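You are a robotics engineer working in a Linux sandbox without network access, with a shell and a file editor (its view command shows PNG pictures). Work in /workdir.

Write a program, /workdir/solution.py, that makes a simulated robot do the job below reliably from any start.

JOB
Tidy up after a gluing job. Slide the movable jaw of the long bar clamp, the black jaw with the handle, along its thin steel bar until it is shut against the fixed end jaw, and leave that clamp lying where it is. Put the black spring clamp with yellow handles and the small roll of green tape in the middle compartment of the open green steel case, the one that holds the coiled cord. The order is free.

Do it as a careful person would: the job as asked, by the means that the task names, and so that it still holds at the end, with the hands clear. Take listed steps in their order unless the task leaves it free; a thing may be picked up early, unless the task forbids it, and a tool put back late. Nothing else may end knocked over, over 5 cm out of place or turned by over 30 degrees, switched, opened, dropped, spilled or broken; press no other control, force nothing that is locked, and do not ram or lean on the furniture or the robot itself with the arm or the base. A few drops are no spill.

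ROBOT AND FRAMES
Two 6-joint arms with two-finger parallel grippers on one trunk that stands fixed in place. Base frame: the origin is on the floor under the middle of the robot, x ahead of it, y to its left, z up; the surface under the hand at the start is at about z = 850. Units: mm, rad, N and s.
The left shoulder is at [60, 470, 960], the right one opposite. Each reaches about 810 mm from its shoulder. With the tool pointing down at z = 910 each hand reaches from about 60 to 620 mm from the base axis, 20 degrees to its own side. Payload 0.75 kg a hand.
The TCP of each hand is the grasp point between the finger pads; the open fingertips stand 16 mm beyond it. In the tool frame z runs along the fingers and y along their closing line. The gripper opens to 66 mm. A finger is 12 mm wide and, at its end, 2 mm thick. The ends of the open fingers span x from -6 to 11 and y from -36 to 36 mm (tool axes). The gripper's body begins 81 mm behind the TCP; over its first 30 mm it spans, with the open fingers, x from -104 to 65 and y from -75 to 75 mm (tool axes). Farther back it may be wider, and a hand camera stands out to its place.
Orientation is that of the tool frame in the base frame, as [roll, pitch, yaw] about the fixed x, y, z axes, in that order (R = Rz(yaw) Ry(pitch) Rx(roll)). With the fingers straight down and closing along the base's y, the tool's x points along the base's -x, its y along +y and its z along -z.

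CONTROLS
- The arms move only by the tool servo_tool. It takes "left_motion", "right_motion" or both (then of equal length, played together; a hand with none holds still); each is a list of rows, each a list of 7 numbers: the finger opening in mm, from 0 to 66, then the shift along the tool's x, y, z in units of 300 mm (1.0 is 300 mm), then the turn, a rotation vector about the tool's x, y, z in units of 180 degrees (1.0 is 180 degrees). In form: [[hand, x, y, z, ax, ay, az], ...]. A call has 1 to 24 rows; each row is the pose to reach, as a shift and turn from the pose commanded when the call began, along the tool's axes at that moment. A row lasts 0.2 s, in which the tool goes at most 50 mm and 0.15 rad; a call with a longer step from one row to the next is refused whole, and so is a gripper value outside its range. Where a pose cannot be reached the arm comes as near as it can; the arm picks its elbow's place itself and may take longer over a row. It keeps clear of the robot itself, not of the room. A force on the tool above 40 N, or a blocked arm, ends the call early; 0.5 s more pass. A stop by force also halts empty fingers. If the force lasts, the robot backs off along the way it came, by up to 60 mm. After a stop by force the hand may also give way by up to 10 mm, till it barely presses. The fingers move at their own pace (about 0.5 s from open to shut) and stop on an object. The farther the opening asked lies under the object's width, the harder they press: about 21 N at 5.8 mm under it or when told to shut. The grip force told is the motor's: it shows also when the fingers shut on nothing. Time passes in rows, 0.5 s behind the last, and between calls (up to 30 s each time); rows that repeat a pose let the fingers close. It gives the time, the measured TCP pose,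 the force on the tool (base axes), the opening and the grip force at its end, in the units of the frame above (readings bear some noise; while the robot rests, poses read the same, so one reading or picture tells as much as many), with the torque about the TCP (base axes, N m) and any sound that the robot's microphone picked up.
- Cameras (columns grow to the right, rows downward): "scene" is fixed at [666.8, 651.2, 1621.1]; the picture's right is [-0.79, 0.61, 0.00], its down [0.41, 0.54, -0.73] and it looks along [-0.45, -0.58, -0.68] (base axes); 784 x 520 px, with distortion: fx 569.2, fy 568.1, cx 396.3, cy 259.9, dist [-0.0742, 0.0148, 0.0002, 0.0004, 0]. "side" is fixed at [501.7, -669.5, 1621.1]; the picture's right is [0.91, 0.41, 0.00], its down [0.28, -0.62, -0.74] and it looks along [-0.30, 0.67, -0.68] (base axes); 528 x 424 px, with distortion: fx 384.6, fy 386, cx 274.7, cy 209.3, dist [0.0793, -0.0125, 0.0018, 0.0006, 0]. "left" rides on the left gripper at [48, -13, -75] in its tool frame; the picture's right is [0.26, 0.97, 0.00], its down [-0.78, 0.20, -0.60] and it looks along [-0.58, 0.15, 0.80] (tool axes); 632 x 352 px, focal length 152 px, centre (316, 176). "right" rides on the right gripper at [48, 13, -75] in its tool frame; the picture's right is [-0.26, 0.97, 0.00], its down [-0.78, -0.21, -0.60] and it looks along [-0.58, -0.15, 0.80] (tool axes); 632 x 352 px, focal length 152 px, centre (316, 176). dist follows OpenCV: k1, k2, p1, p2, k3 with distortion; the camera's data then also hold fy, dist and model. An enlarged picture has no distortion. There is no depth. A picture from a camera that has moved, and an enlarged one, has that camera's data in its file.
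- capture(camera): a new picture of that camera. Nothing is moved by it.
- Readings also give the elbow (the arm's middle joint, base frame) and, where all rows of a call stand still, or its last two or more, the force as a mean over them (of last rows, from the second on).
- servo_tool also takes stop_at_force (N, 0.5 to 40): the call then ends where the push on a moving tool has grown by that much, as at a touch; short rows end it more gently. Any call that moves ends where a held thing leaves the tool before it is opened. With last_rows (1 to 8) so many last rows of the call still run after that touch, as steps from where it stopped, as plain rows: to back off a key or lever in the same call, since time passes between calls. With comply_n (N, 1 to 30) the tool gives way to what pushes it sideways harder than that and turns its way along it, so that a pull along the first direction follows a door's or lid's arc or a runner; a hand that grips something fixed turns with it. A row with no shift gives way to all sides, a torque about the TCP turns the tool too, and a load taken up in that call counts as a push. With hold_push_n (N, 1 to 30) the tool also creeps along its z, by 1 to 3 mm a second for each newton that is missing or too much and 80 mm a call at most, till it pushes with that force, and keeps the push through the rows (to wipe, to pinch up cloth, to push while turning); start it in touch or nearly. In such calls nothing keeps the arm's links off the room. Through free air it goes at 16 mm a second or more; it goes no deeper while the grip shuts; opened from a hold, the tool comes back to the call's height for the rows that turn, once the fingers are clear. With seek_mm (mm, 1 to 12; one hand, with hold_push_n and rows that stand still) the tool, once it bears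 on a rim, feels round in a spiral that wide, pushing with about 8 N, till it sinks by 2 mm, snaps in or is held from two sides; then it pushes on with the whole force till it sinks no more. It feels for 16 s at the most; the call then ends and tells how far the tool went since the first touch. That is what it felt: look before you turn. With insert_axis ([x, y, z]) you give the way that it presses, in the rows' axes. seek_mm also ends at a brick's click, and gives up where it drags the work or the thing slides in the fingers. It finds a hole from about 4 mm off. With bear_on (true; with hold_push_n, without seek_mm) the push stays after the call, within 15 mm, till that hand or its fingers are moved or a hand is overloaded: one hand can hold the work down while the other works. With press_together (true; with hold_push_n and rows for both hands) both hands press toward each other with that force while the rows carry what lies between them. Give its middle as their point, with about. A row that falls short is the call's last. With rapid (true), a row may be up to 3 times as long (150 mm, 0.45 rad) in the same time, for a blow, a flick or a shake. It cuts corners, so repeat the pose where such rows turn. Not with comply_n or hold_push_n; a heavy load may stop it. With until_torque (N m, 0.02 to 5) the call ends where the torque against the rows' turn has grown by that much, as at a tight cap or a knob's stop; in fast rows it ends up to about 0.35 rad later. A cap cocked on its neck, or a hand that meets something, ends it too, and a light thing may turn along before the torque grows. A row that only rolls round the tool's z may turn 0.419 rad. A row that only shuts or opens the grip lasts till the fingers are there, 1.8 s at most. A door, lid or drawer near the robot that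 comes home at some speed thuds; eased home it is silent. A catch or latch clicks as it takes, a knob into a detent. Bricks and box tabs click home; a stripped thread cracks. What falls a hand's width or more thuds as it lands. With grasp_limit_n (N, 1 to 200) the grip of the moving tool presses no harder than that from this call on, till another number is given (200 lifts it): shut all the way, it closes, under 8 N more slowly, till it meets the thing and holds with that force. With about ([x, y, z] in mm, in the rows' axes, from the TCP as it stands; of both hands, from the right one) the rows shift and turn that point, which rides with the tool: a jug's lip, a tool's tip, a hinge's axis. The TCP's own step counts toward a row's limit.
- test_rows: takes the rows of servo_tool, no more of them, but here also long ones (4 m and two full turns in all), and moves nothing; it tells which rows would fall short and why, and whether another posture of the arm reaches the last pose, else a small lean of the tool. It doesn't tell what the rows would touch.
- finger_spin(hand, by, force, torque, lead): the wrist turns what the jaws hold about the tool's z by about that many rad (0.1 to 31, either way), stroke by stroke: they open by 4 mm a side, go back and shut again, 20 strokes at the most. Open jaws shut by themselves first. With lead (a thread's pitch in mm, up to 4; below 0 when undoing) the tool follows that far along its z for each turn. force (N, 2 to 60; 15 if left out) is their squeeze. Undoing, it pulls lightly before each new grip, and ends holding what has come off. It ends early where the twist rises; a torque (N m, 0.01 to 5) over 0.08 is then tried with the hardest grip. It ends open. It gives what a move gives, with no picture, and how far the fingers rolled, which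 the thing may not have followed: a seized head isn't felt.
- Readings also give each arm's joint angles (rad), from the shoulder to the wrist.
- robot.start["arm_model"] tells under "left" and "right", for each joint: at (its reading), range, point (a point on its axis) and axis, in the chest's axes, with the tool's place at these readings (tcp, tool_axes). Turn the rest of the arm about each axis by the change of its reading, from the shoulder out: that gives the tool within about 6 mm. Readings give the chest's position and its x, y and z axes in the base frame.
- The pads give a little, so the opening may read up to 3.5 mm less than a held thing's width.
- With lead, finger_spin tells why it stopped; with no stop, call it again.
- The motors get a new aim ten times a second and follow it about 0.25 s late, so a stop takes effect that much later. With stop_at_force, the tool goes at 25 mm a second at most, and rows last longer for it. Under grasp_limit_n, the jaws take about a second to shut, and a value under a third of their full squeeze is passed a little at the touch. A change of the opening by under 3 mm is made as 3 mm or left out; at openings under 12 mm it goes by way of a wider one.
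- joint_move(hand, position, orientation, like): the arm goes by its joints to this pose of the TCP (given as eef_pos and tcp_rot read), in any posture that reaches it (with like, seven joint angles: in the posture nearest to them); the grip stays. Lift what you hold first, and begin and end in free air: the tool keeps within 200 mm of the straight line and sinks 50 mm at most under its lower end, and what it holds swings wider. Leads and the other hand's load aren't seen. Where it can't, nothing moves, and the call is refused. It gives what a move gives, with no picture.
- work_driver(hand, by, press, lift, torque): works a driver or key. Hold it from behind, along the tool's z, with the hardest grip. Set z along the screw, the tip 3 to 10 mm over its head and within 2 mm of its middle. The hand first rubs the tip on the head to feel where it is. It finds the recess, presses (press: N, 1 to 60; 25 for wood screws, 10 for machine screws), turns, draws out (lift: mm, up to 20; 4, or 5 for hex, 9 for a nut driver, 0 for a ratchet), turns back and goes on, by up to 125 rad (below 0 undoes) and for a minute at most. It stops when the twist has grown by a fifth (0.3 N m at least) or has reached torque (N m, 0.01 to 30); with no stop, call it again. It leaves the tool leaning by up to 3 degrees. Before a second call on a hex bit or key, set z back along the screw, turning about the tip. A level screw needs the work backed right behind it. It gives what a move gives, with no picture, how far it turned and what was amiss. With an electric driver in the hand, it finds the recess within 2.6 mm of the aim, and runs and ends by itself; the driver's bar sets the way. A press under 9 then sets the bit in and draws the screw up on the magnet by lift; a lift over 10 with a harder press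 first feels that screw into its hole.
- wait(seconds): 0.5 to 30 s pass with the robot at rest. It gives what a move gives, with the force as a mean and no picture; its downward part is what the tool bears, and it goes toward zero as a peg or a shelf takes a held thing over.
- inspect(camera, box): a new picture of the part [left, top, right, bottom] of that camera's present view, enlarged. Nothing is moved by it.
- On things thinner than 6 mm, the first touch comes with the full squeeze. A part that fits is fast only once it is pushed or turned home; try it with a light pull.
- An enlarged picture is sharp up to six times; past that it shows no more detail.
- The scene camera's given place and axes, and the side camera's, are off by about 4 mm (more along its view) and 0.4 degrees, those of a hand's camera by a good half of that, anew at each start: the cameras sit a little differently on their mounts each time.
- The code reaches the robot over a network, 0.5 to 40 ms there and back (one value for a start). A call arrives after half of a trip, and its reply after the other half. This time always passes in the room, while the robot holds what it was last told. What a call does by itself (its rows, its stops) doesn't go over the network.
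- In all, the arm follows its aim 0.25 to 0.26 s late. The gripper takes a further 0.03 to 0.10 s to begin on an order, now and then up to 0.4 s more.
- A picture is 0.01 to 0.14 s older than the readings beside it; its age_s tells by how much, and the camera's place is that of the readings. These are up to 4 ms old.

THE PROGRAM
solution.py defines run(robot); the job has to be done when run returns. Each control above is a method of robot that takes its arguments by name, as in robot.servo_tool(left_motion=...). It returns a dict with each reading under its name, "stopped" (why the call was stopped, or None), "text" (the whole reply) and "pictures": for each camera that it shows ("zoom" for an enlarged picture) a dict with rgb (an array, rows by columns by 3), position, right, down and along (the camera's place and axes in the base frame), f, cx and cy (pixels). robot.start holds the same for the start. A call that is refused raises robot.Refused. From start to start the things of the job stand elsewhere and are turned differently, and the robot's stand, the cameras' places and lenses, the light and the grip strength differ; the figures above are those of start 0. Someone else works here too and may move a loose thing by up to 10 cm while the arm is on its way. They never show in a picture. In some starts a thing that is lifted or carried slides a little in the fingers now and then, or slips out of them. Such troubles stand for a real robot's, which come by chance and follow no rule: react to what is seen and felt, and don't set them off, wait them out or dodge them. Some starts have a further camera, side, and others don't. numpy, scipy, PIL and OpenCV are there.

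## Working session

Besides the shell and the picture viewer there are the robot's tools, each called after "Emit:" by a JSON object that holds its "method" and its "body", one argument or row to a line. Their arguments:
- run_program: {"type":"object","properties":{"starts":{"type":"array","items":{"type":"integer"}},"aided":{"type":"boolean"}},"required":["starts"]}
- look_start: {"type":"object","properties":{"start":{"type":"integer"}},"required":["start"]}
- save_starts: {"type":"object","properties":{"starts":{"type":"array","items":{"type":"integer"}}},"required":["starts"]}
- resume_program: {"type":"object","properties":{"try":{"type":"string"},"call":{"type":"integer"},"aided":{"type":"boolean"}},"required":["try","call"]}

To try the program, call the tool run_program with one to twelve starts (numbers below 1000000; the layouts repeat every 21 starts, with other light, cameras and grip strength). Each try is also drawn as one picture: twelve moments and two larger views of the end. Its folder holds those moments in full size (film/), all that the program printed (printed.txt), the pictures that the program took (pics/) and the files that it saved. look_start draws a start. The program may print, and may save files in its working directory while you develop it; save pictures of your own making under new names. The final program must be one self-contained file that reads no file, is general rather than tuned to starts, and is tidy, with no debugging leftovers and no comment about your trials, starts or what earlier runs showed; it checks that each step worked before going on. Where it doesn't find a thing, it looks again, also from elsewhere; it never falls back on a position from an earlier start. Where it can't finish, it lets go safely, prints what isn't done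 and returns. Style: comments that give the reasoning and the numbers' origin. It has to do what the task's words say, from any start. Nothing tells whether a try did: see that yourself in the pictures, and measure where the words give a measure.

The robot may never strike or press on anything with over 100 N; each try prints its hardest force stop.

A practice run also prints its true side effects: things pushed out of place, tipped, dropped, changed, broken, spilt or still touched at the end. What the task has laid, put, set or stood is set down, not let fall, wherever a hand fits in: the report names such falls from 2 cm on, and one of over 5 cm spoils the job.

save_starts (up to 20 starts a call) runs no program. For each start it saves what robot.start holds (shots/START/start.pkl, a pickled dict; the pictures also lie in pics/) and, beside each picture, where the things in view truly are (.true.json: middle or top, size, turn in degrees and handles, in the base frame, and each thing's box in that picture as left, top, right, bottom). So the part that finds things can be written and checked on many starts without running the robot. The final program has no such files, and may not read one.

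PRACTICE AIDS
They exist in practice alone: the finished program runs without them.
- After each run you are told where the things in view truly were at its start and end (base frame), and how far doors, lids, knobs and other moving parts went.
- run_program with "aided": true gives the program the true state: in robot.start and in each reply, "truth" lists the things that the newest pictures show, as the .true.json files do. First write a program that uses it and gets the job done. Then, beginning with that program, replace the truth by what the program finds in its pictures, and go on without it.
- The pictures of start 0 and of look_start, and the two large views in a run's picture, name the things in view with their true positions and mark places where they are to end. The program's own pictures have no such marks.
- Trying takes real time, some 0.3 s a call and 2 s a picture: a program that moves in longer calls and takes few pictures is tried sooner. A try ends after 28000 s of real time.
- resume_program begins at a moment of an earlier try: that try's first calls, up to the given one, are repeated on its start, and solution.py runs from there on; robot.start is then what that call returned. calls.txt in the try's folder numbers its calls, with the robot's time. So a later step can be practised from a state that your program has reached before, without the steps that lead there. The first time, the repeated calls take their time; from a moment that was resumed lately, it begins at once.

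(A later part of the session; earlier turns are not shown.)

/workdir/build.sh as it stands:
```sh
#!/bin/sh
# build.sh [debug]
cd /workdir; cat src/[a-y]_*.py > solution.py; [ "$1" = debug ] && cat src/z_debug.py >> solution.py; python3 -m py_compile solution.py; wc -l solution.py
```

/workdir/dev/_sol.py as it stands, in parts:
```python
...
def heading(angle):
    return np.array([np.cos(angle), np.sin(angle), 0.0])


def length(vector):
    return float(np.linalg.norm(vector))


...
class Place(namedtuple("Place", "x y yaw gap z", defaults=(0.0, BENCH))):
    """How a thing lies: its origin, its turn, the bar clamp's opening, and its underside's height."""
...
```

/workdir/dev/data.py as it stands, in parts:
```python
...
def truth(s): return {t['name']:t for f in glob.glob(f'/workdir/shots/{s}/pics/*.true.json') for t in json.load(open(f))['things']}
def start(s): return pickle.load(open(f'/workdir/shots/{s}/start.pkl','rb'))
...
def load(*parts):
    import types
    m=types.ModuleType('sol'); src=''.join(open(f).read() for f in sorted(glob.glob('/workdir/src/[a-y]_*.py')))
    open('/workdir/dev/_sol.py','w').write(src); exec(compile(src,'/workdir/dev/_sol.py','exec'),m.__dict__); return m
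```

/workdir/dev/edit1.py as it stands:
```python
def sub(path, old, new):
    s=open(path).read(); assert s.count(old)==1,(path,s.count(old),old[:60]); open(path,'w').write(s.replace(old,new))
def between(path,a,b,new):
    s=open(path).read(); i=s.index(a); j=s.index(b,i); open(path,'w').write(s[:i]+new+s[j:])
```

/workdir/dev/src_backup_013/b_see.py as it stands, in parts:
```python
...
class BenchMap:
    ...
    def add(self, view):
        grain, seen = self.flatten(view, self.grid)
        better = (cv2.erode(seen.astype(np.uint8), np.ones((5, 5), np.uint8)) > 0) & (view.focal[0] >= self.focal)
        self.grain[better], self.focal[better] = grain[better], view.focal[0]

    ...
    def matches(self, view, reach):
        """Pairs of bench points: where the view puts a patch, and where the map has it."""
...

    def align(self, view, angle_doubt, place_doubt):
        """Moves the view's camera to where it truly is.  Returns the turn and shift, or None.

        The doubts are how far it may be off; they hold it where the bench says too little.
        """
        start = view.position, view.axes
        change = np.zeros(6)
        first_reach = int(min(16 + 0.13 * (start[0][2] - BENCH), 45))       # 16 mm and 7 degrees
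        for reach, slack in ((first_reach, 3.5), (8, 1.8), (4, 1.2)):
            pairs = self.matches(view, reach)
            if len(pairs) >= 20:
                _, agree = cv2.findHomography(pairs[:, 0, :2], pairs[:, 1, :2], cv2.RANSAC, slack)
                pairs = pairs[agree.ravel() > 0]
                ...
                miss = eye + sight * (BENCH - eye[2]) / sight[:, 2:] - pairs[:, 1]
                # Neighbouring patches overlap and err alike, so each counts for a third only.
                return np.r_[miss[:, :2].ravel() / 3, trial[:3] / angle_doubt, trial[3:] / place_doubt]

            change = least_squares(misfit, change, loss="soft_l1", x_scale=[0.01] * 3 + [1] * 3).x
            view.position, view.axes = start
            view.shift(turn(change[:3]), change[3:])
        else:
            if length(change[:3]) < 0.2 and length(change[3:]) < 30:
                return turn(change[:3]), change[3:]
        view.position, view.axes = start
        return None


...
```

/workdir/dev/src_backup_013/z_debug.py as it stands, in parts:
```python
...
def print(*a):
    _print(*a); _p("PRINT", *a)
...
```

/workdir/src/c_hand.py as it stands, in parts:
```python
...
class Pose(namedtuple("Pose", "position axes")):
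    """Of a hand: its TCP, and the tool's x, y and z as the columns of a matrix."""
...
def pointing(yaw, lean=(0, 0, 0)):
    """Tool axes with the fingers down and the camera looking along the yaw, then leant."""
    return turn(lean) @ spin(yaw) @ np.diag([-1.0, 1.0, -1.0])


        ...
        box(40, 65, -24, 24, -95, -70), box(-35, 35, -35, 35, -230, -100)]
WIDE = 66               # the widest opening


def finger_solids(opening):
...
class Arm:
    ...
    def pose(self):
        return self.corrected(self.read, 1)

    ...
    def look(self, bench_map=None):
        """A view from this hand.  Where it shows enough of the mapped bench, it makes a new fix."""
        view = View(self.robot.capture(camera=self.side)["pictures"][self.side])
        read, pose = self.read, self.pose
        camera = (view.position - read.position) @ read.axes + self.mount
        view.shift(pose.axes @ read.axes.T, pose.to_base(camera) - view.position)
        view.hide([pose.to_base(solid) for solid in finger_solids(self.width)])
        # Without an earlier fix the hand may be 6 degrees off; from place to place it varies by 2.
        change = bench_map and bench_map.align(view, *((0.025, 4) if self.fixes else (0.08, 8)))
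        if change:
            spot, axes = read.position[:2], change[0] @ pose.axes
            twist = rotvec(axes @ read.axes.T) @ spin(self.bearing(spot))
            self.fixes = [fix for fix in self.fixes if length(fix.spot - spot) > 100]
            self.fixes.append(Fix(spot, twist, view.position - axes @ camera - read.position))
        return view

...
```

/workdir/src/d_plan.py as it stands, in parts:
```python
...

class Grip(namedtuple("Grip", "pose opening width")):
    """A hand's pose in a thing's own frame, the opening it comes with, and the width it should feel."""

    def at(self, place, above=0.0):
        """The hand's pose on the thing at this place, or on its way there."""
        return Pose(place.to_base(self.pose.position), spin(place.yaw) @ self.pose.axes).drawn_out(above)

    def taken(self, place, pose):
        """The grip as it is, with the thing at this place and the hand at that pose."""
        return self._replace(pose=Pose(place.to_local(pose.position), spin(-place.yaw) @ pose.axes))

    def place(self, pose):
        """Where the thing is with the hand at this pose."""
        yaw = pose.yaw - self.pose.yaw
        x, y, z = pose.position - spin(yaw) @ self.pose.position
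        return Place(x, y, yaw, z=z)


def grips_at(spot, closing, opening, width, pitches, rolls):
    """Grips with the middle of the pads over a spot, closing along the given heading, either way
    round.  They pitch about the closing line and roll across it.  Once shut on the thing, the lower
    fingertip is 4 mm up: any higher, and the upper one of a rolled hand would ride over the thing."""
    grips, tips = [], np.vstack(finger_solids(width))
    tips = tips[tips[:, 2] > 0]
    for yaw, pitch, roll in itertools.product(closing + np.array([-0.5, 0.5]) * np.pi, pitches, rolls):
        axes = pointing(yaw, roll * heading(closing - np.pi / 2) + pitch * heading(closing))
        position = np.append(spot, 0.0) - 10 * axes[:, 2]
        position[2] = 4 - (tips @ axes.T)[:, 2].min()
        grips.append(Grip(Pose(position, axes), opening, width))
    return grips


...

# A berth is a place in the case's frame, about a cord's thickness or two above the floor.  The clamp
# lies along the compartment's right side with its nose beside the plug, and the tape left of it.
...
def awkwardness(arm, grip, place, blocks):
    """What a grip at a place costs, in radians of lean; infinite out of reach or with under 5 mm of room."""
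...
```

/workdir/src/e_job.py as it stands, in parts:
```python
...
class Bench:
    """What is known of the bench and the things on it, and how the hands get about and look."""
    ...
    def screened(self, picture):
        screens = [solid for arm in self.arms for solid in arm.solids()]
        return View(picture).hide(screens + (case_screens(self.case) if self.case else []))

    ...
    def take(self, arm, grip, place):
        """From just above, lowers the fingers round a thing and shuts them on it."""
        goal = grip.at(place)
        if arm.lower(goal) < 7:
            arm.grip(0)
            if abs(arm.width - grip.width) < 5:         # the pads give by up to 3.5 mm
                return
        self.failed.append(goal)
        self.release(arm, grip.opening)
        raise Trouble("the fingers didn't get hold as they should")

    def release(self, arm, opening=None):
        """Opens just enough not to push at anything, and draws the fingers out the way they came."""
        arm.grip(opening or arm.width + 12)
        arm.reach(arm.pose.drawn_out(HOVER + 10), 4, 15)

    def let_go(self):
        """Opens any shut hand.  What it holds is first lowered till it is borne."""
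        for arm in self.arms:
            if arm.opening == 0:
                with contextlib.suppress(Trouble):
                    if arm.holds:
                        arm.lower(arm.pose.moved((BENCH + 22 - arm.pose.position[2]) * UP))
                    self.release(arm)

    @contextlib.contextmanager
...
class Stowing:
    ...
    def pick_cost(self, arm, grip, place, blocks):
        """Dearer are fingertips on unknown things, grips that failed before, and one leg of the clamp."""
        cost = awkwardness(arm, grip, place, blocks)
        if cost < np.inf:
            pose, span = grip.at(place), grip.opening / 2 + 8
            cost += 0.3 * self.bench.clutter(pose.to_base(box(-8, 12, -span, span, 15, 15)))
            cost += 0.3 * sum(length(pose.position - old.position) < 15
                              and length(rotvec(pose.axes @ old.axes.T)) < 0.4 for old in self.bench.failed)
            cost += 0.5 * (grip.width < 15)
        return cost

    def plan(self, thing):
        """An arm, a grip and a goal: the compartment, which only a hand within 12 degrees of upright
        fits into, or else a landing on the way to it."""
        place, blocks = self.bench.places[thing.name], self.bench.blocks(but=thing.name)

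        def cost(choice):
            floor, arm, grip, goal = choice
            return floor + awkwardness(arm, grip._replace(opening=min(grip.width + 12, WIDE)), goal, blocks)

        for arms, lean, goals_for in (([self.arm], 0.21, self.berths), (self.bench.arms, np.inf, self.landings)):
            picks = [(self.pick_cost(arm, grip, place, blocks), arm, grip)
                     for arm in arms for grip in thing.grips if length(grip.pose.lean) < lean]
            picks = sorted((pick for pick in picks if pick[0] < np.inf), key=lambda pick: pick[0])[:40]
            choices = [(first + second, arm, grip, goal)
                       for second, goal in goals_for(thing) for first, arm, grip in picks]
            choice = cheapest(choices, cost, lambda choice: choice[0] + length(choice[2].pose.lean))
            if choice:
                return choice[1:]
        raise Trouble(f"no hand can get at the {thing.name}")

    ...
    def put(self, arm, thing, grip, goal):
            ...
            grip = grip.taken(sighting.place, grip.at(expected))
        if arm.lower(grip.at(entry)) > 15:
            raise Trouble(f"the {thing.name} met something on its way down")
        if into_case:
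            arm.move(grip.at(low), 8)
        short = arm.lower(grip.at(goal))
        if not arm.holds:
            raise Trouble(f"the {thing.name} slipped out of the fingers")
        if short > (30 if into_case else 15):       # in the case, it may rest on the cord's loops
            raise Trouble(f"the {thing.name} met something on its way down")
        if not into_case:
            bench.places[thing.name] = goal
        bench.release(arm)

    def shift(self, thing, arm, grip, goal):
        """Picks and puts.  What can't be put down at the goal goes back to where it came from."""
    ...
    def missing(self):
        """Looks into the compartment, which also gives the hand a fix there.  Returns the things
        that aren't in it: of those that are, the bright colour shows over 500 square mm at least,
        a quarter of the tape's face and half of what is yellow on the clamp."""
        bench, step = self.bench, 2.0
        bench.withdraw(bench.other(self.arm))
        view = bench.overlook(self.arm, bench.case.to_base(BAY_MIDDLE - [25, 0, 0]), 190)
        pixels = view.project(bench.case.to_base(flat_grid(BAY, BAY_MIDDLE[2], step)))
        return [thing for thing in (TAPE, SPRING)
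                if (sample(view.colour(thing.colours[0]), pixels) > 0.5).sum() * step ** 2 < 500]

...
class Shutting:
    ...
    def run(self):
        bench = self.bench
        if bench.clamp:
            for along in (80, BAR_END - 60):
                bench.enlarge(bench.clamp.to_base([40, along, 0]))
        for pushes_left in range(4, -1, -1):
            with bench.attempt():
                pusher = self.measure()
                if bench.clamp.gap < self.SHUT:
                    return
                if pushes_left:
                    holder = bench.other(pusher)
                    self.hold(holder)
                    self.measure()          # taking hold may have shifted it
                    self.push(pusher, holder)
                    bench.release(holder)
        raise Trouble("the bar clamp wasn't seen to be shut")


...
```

```bash
cd /workdir && cat > dev/e.py <<'EOF'
from edit1 import *
# 1. fixes need well spread patches
sub('src/b_see.py', '''            if length(change[:3]) < 0.2 and length(change[3:]) < 30:
                return''', '''            # Patches bunched within 10 degrees can't tell a turn of the camera from a shift.
            spread = length((rays / np.linalg.norm(rays, axis=1, keepdims=True)).std(0))
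            if spread > np.radians(10) and length(change[:3]) < 0.2 and length(change[3:]) < 30:
                return''')
sub('src/e_job.py', '''        """Looks into the compartment, which also gives the hand a fix there.  Returns the things
        that aren't in it: of those that are, the bright colour shows over 500 square mm at least,
        a quarter of the tape's face and half of what is yellow on the clamp."""''',
'''        """Looks into the compartment and returns the things that aren't in it.  Of those that are,
        the bright colour shows over 500 square mm at least: a quarter of the tape's face, and half
        of what is yellow on the clamp."""''')
# 2, 3. grips
sub('src/d_plan.py', '''class Grip(namedtuple("Grip", "pose opening width")):
    """A hand's pose in a thing's own frame, the opening it comes with, and the width it should feel."""
''', '''class Grip(namedtuple("Grip", "pose opening width risk", defaults=(0.0,))):
    """A hand's pose in a thing's own frame, the opening that it comes and goes with, the width that
    it should feel, and an extra cost if the thing may tilt in it."""
''')
between('src/d_plan.py', 'def grips_at(', '# A berth is a place', '''def grips_at(spot, closing, opening, width, pitches, rolls, height=4):
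    """Grips with the middle of the pads over a spot, closing along the given heading, either way
    round.  They pitch about the closing line and roll across it.  Shut on the thing, the fingertips
    are on average at the given height, unless the lower one would then be under 4 mm."""
    grips, tips = [], np.vstack(finger_solids(width))
    tips = tips[tips[:, 2] > 0]
    for yaw, pitch, roll in itertools.product(closing + np.array([-0.5, 0.5]) * np.pi, pitches, rolls):
        axes = pointing(yaw, roll * heading(closing - np.pi / 2) + pitch * heading(closing))
        position, depths = np.append(spot, 0.0) - axes @ PADS, tips @ axes[2]
        position[2] = max(height - depths.mean(), 4 - depths.min())
        grips.append(Grip(Pose(position, axes), opening, width))
    return grips


def tape_grips():
    """By the wall, one finger in the 30 mm hole: that leaves room to roll but hardly to pitch.  The
    finger widens upward, so it goes only 11 mm in, lest the roll hang on it afterwards."""
    return [grip for angle in np.radians(np.arange(0, 360, 20))
            for grip in grips_at(23 * heading(angle)[:2], angle, 34, 16, (-0.15, 0, 0.15),
                                 np.arange(-0.5, 0.51, 0.1), height=8)]


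def spring_grips():
    """Across both legs by the pivot, where they are parallel and a squeeze doesn't open them.  A hand
    that leans over the handles, which spread, grips nearer the nose.  Where none of that can be
    reached, one leg will do; that lets the hand roll as well, but the clamp then tilts with it."""
    grips = [grip for pitch in np.arange(-0.8, 0.81, 0.1)
             for grip in grips_at((10 + 18 * max(-pitch, 0), 0), np.pi / 2, WIDE, 54, [pitch], (-0.12, 0, 0.12))]
    for side, roll in itertools.product((-1, 1), np.linspace(-0.5, 0.5, 7)):
        on_leg = grips_at((-22, 25 * side), np.pi / 2 - 0.19 * side, 32, 16, np.arange(-0.8, 0.81, 0.2), [roll])
        grips += [grip._replace(risk=0.4 + 0.6 * abs(roll)) for grip in on_leg]
    return grips


''')
sub('src/c_hand.py', '''WIDE = 66               # the widest opening
''', '''PADS = (2.5, 0, 10)     # the middle of the part of the pads that grips
WIDE = 66               # the widest opening
''')
sub('src/e_job.py', '''            if abs(arm.width - grip.width) < 5:         # the pads give by up to 3.5 mm
''', '''            if abs(arm.width - grip.width) < 6:     # the pads give by 3.5 mm; a slanting hold is wider
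''')
sub('src/e_job.py', '''    def release(self, arm, opening=None):
        """Opens just enough not to push at anything, and draws the fingers out the way they came."""
        arm.grip(opening or arm.width + 12)
''', '''    def release(self, arm, opening):
        """Opens, and draws the fingers out the way they came."""
        arm.grip(opening)
''')
sub('src/e_job.py', "                    self.release(arm)\n", "                    self.release(arm, arm.width + 18)\n")
sub('src/e_job.py', "        bench.release(arm)\n", "        bench.release(arm, grip.opening)\n")
sub('src/e_job.py', "bench.release(holder)", "bench.release(holder, holder.width + 18)")
sub('src/e_job.py', '''        """Dearer are fingertips on unknown things, grips that failed before, and one leg of the clamp."""
        cost = awkwardness(arm, grip, place, blocks)
''', '''        """Dearer are risky grips, fingertips on unknown things, and grips that failed before."""
        cost = awkwardness(arm, grip, place, blocks) + grip.risk
''')
sub('src/e_job.py', "            cost += 0.5 * (grip.width < 15)\n", "")
between('src/e_job.py', '''        """An arm, a grip and a goal:''', "            picks = sorted((pick", '''        """An arm, a grip and a goal: the compartment, which takes a firm grip within 12 degrees of
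        upright, or else a landing on the way to it."""
        place, blocks = self.bench.places[thing.name], self.bench.blocks(but=thing.name)
        steep = [grip for grip in thing.grips if length(grip.pose.lean) < 0.21 and not grip.risk]

        def cost(choice):
            floor, arm, grip, goal = choice
            return floor + awkwardness(arm, grip, goal, blocks)

        for arms, grips, goals_for in (([self.arm], steep, self.berths),
                                       (self.bench.arms, thing.grips, self.landings)):
            picks = [(self.pick_cost(arm, grip, place, blocks), arm, grip) for arm in arms for grip in grips]
''')
sub('src/e_job.py', '''        if short > (30 if into_case else 15):       # in the case, it may rest on the cord's loops
''', '''        if short > 35:              # it may hang tilted, or rest on the cord's loops, but not on a divider
''')
EOF
python3 dev/e.py && ./build.sh && cat > dev/t_side.py <<'EOF'
from data import *
S=load()
out=[]
for s in range(0,40):
    st=start(s)
    if 'side' not in st['pictures']: continue
    T=truth(s); off=np.array(T['steel case middle bay']['top'][:2])-[367,355] if 'steel case middle bay' in T else None
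    if off is None: continue
    class R: pass
    r=R(); r.start=st; j=S.Bench(r); j.case=S.Place(*(off+[406,350]),0)
    j.map.add(j.screened(st['pictures']['scene'])); v=j.screened(st['pictures']['side'])
    ok=j.map.align(v,0.012,6); p=j.map.matches(v,4); rays=p[:,0]-v.position; rays/=np.linalg.norm(rays,axis=1,keepdims=True)
    out.append((s,ok is not None,len(p),round(float(np.linalg.norm(rays.std(0))),2)))
print(out)
EOF
python3 dev/t_side.py; timeout 500 python3 dev/t_plan.py "range(21)" 2>&1 | sed 's/| hold.*//' | cut -c1-220
```

```text
1438 solution.py
[(0, False, 1, 0.0), (1, False, 11, 0.12), (2, False, 7, 0.11), (3, False, 205, 0.14), (4, False, 1, 0.0), (5, False, 7, 0.08), (6, False, 2, 0.07), (7, False, 15, 0.1), (8, False, 6, 0.07), (9, False, 1, 0.0), (10, False, 9, 0.14), (11, False, 16, 0.13), (12, False, 45, 0.12), (13, False, 3, 0.14), (14, False, 36, 0.08), (15, False, 2, 0.06), (16, False, 7, 0.05), (17, False, 13, 0.11), (18, False, 8, 0.09), (19, False, 5, 0.11), (20, False, 9, 0.1), (21, False, 223, 0.1), (22, False, 16, 0.11), (23, False, 2, 0.07), (24, False, 5, 0.14), (25, False, 241, 0.12), (26, False, 5, 0.13), (27, False, 18, 0.09), (28, False, 3, 0.07), (29, False, 0, nan), (30, False, 13, 0.12), (31, False, 4, 0.13), (32, False, 9, 0.11), (33, False, 60, 0.14), (34, False, 70, 0.09), (35, False, 8, 0.16), (36, False, 9, 0.15), (37, False, 140, 0.11), (38, False, 7, 0.06), (39, False, 26, 0.13)]
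0 [0. 0.] | t (351,42,0) l w16 lean0 c0.00 2s bay c0.23 y-90 | s (452,36,-110) l w54 lean13 c0.27 2s | s (370,30,10) l w54 lean0 c0.03 0s bay c0.43 y6 
1 [ 0. 50.] | t (387,68,0) l w16 lean0 c0.02 3s bay c0.23 y-90 | s (539,84,-74) l w54 lean24 c0.44 3s | s (430,90,6) l w54 lean0 c0.03 0s bay c0.42 y6 
2 [ 0. 50.] | t (394,115,0) l w16 lean0 c0.00 2s bay c0.23 y-90 | s (521,88,-63) l w54 lean19 c0.33 3s | s (410,90,-3) l w54 lean0 c0.02 0s bay c0.42 y6 
3 [0. 0.] | t (303,91,0) l w16 lean9 c0.18 2s bay c0.19 y-90 | s (457,87,151) l w16 lean11 c0.39 2s | s (410,30,151) l w54 lean0 c0.01 0s bay c0.49 y-174 
4 [50.  0.] | t (433,77,0) l w16 lean0 c0.00 1s bay c0.23 y-90 | s (542,-11,180) r w54 lean35 c0.64 2s | s (410,30,160) l w54 lean0 c0.08 0s bay c0.42 y6 
5 [100. 100.] | t (382,157,0) l w16 lean0 c0.02 2s bay c0.24 y-90 | s (592,106,-49) l w54 lean29 c0.52 2s | s (490,130,-89) l w54 lean0 c0.03 0s bay c0.42 y6 
6 [ 0. 50.] | t (313,126,0) l w16 lean0 c0.02 2s bay c0.23 y-90 | s (479,135,152) l w16 lean11 c0.36 2s | s (430,70,132) l w54 lean0 c0.00 0s bay c0.50 y-174 
7 [0. 0.] | t (315,-21,0) l w16 lean0 c0.03 2s bay c0.23 y-90 | s (559,33,56) l w16 lean31 c0.59 2s | s (430,50,96) l w54 lean0 c0.02 0s bay c0.49 y-174 
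8 [0. 0.] | t (279,-19,0) l w16 lean0 c0.00 2s bay c0.23 y-90 | s (487,30,39) l w16 lean10 c0.22 2s | s (390,50,59) l w54 lean0 c0.04 0s bay c0.49 y-174 
9 [50.  0.] | t (391,-37,0) l w16 lean11 c0.24 1s bay c0.20 y-10 | s (553,-29,-19) r w16 lean25 c0.46 2s | s (430,70,1) l w54 lean0 c0.45 0s bay c0.42 y6 
10 [0. 0.] | t (347,79,0) l w16 lean0 c0.16 2s bay c0.23 y-90 | s (452,14,-56) l w54 lean17 c0.30 2s | s (390,50,4) l w54 lean0 c0.03 0s bay c0.43 y6 
11 [0. 0.] | t (286,100,0) l w16 lean11 c0.23 2s bay c0.20 y-10 | s (434,15,-136) r w54 lean17 c0.30 2s | s (350,30,-116) l w54 lean0 c0.03 0s bay c0.43 y6 
12 [50. 50.] | t (446,8,0) l w16 lean11 c0.23 1s bay c0.20 y-10 | s (576,76,126) l w54 lean24 c0.43 2s | s (450,90,166) l w54 lean0 c0.08 0s bay c0.42 y6 
13 [50. 50.] | t (344,93,0) l w16 lean0 c0.02 2s bay c0.23 y-90 | s (541,54,122) l w54 lean23 c0.41 2s | s (430,70,122) l w54 lean0 c0.01 0s bay c0.50 y-174 
14 [0. 0.] | t (289,84,0) l w16 lean0 c0.05 2s bay c0.23 y-90 | s (458,12,-98) r w54 lean19 c0.34 2s | s (370,30,-98) l w54 lean0 c0.02 0s bay c0.43 y6 
15 [ 0. 50.] | t (437,37,0) l w16 lean0 c0.04 1s bay c0.23 y-90 | s (501,93,-90) l w54 lean9 c0.18 3s | s (370,90,10) l w54 lean0 c0.03 0s bay c0.42 y6 
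16 [0. 0.] | t (360,27,0) l w16 lean0 c0.00 2s bay c0.23 y-90 | s (525,24,-53) l w16 lean23 c0.40 2s | s (370,50,7) l w54 lean0 c0.05 0s bay c0.43 y6 
17 [ 0. 50.] | t (415,86,0) l w16 lean0 c0.00 3s bay c0.23 y-90 | s (542,135,172) l w16 lean25 c0.55 3s | s (410,50,172) l w54 lean0 c0.07 0s bay c0.42 y6 
18 [50. 50.] | t (418,87,0) l w16 lean0 c0.00 3s bay c0.23 y-90 | s (568,30,-26) l w54 lean40 c0.71 2s | s (430,70,-6) l w54 lean0 c0.02 0s bay c0.42 y6 
19 [ 0. 50.] | t (299,37,0) l w16 lean0 c0.01 3s bay c0.23 y-90 | s (485,25,-73) l w54 lean24 c0.43 3s | s (390,50,-53) l w54 lean0 c0.00 0s bay c0.42 y6 
20 [50. 50.] | t (378,46,0) l w16 lean0 c0.00 3s bay c0.23 y-90 | s (589,128,-1) l w16 lean34 c0.62 2s | s (450,90,-1) l w54 lean0 c0.02 0s bay c0.42 y6 
numpy/_core/_methods.py:222: RuntimeWarning: Degrees of freedom <= 0 for slice
  ret = _var(a, axis=axis, dtype=dtype, out=out, ddof=ddof,
numpy/_core/_methods.py:180: RuntimeWarning: invalid value encountered in divide
  arrmean = um.true_divide(arrmean, div, out=arrmean,
numpy/_core/_methods.py:211: RuntimeWarning: invalid value encountered in divide
  ret = um.true_divide(
```

```bash
cd /workdir && cat > dev/e.py <<'EOF'
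from edit1 import *
sub('src/b_see.py', '''    def align(self, view, angle_doubt, place_doubt):''', '''    def align(self, view, angle_doubt, place_doubt, least_spread=0.0):''')
sub('src/b_see.py', '''        The doubts are how far it may be off; they hold it where the bench says too little.
''', '''        The doubts are how far it may be off; they hold it where the bench says too little.  The
        spread is the angle over which the matched patches lie about their middle.
''')
sub('src/b_see.py', '''            # Patches bunched within 10 degrees can't tell a turn of the camera from a shift.
''', '')
sub('src/b_see.py', "if spread > np.radians(10) and", "if spread > least_spread and")
sub('src/c_hand.py', '''        change = bench_map and bench_map.align(view, *((0.025, 4) if self.fixes else (0.08, 8)))
''', '''        # Patches bunched within 10 degrees can't tell a turn of the hand from a shift.
        doubts = (0.025, 4) if self.fixes else (0.08, 8)
        change = bench_map and bench_map.align(view, *doubts, least_spread=np.radians(10))
''')
EOF
python3 dev/e.py && ./build.sh && python3 dev/t_side.py 2>/dev/null | cut -c1-600; ./build.sh debug
```

```text
1440 solution.py
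[(0, True, 256, 0.12), (1, True, 185, 0.11), (2, True, 176, 0.11), (3, True, 201, 0.14), (4, True, 194, 0.14), (5, True, 139, 0.12), (6, True, 234, 0.13), (7, True, 134, 0.08), (8, True, 153, 0.05), (9, True, 158, 0.14), (10, True, 236, 0.13), (11, True, 217, 0.14), (12, True, 192, 0.12), (13, True, 173, 0.13), (14, True, 194, 0.14), (15, True, 184, 0.09), (16, True, 153, 0.09), (17, True, 145, 0.11), (18, True, 188, 0.11), (19, True, 200, 0.1), (20, True, 220, 0.12), (21, True, 223, 0.1), (22, True, 147, 0.11), (23, True, 208, 0.12), (24, True, 236, 0.13), (25, True, 237, 0.12), (26, True, 11
1521 solution.py
```

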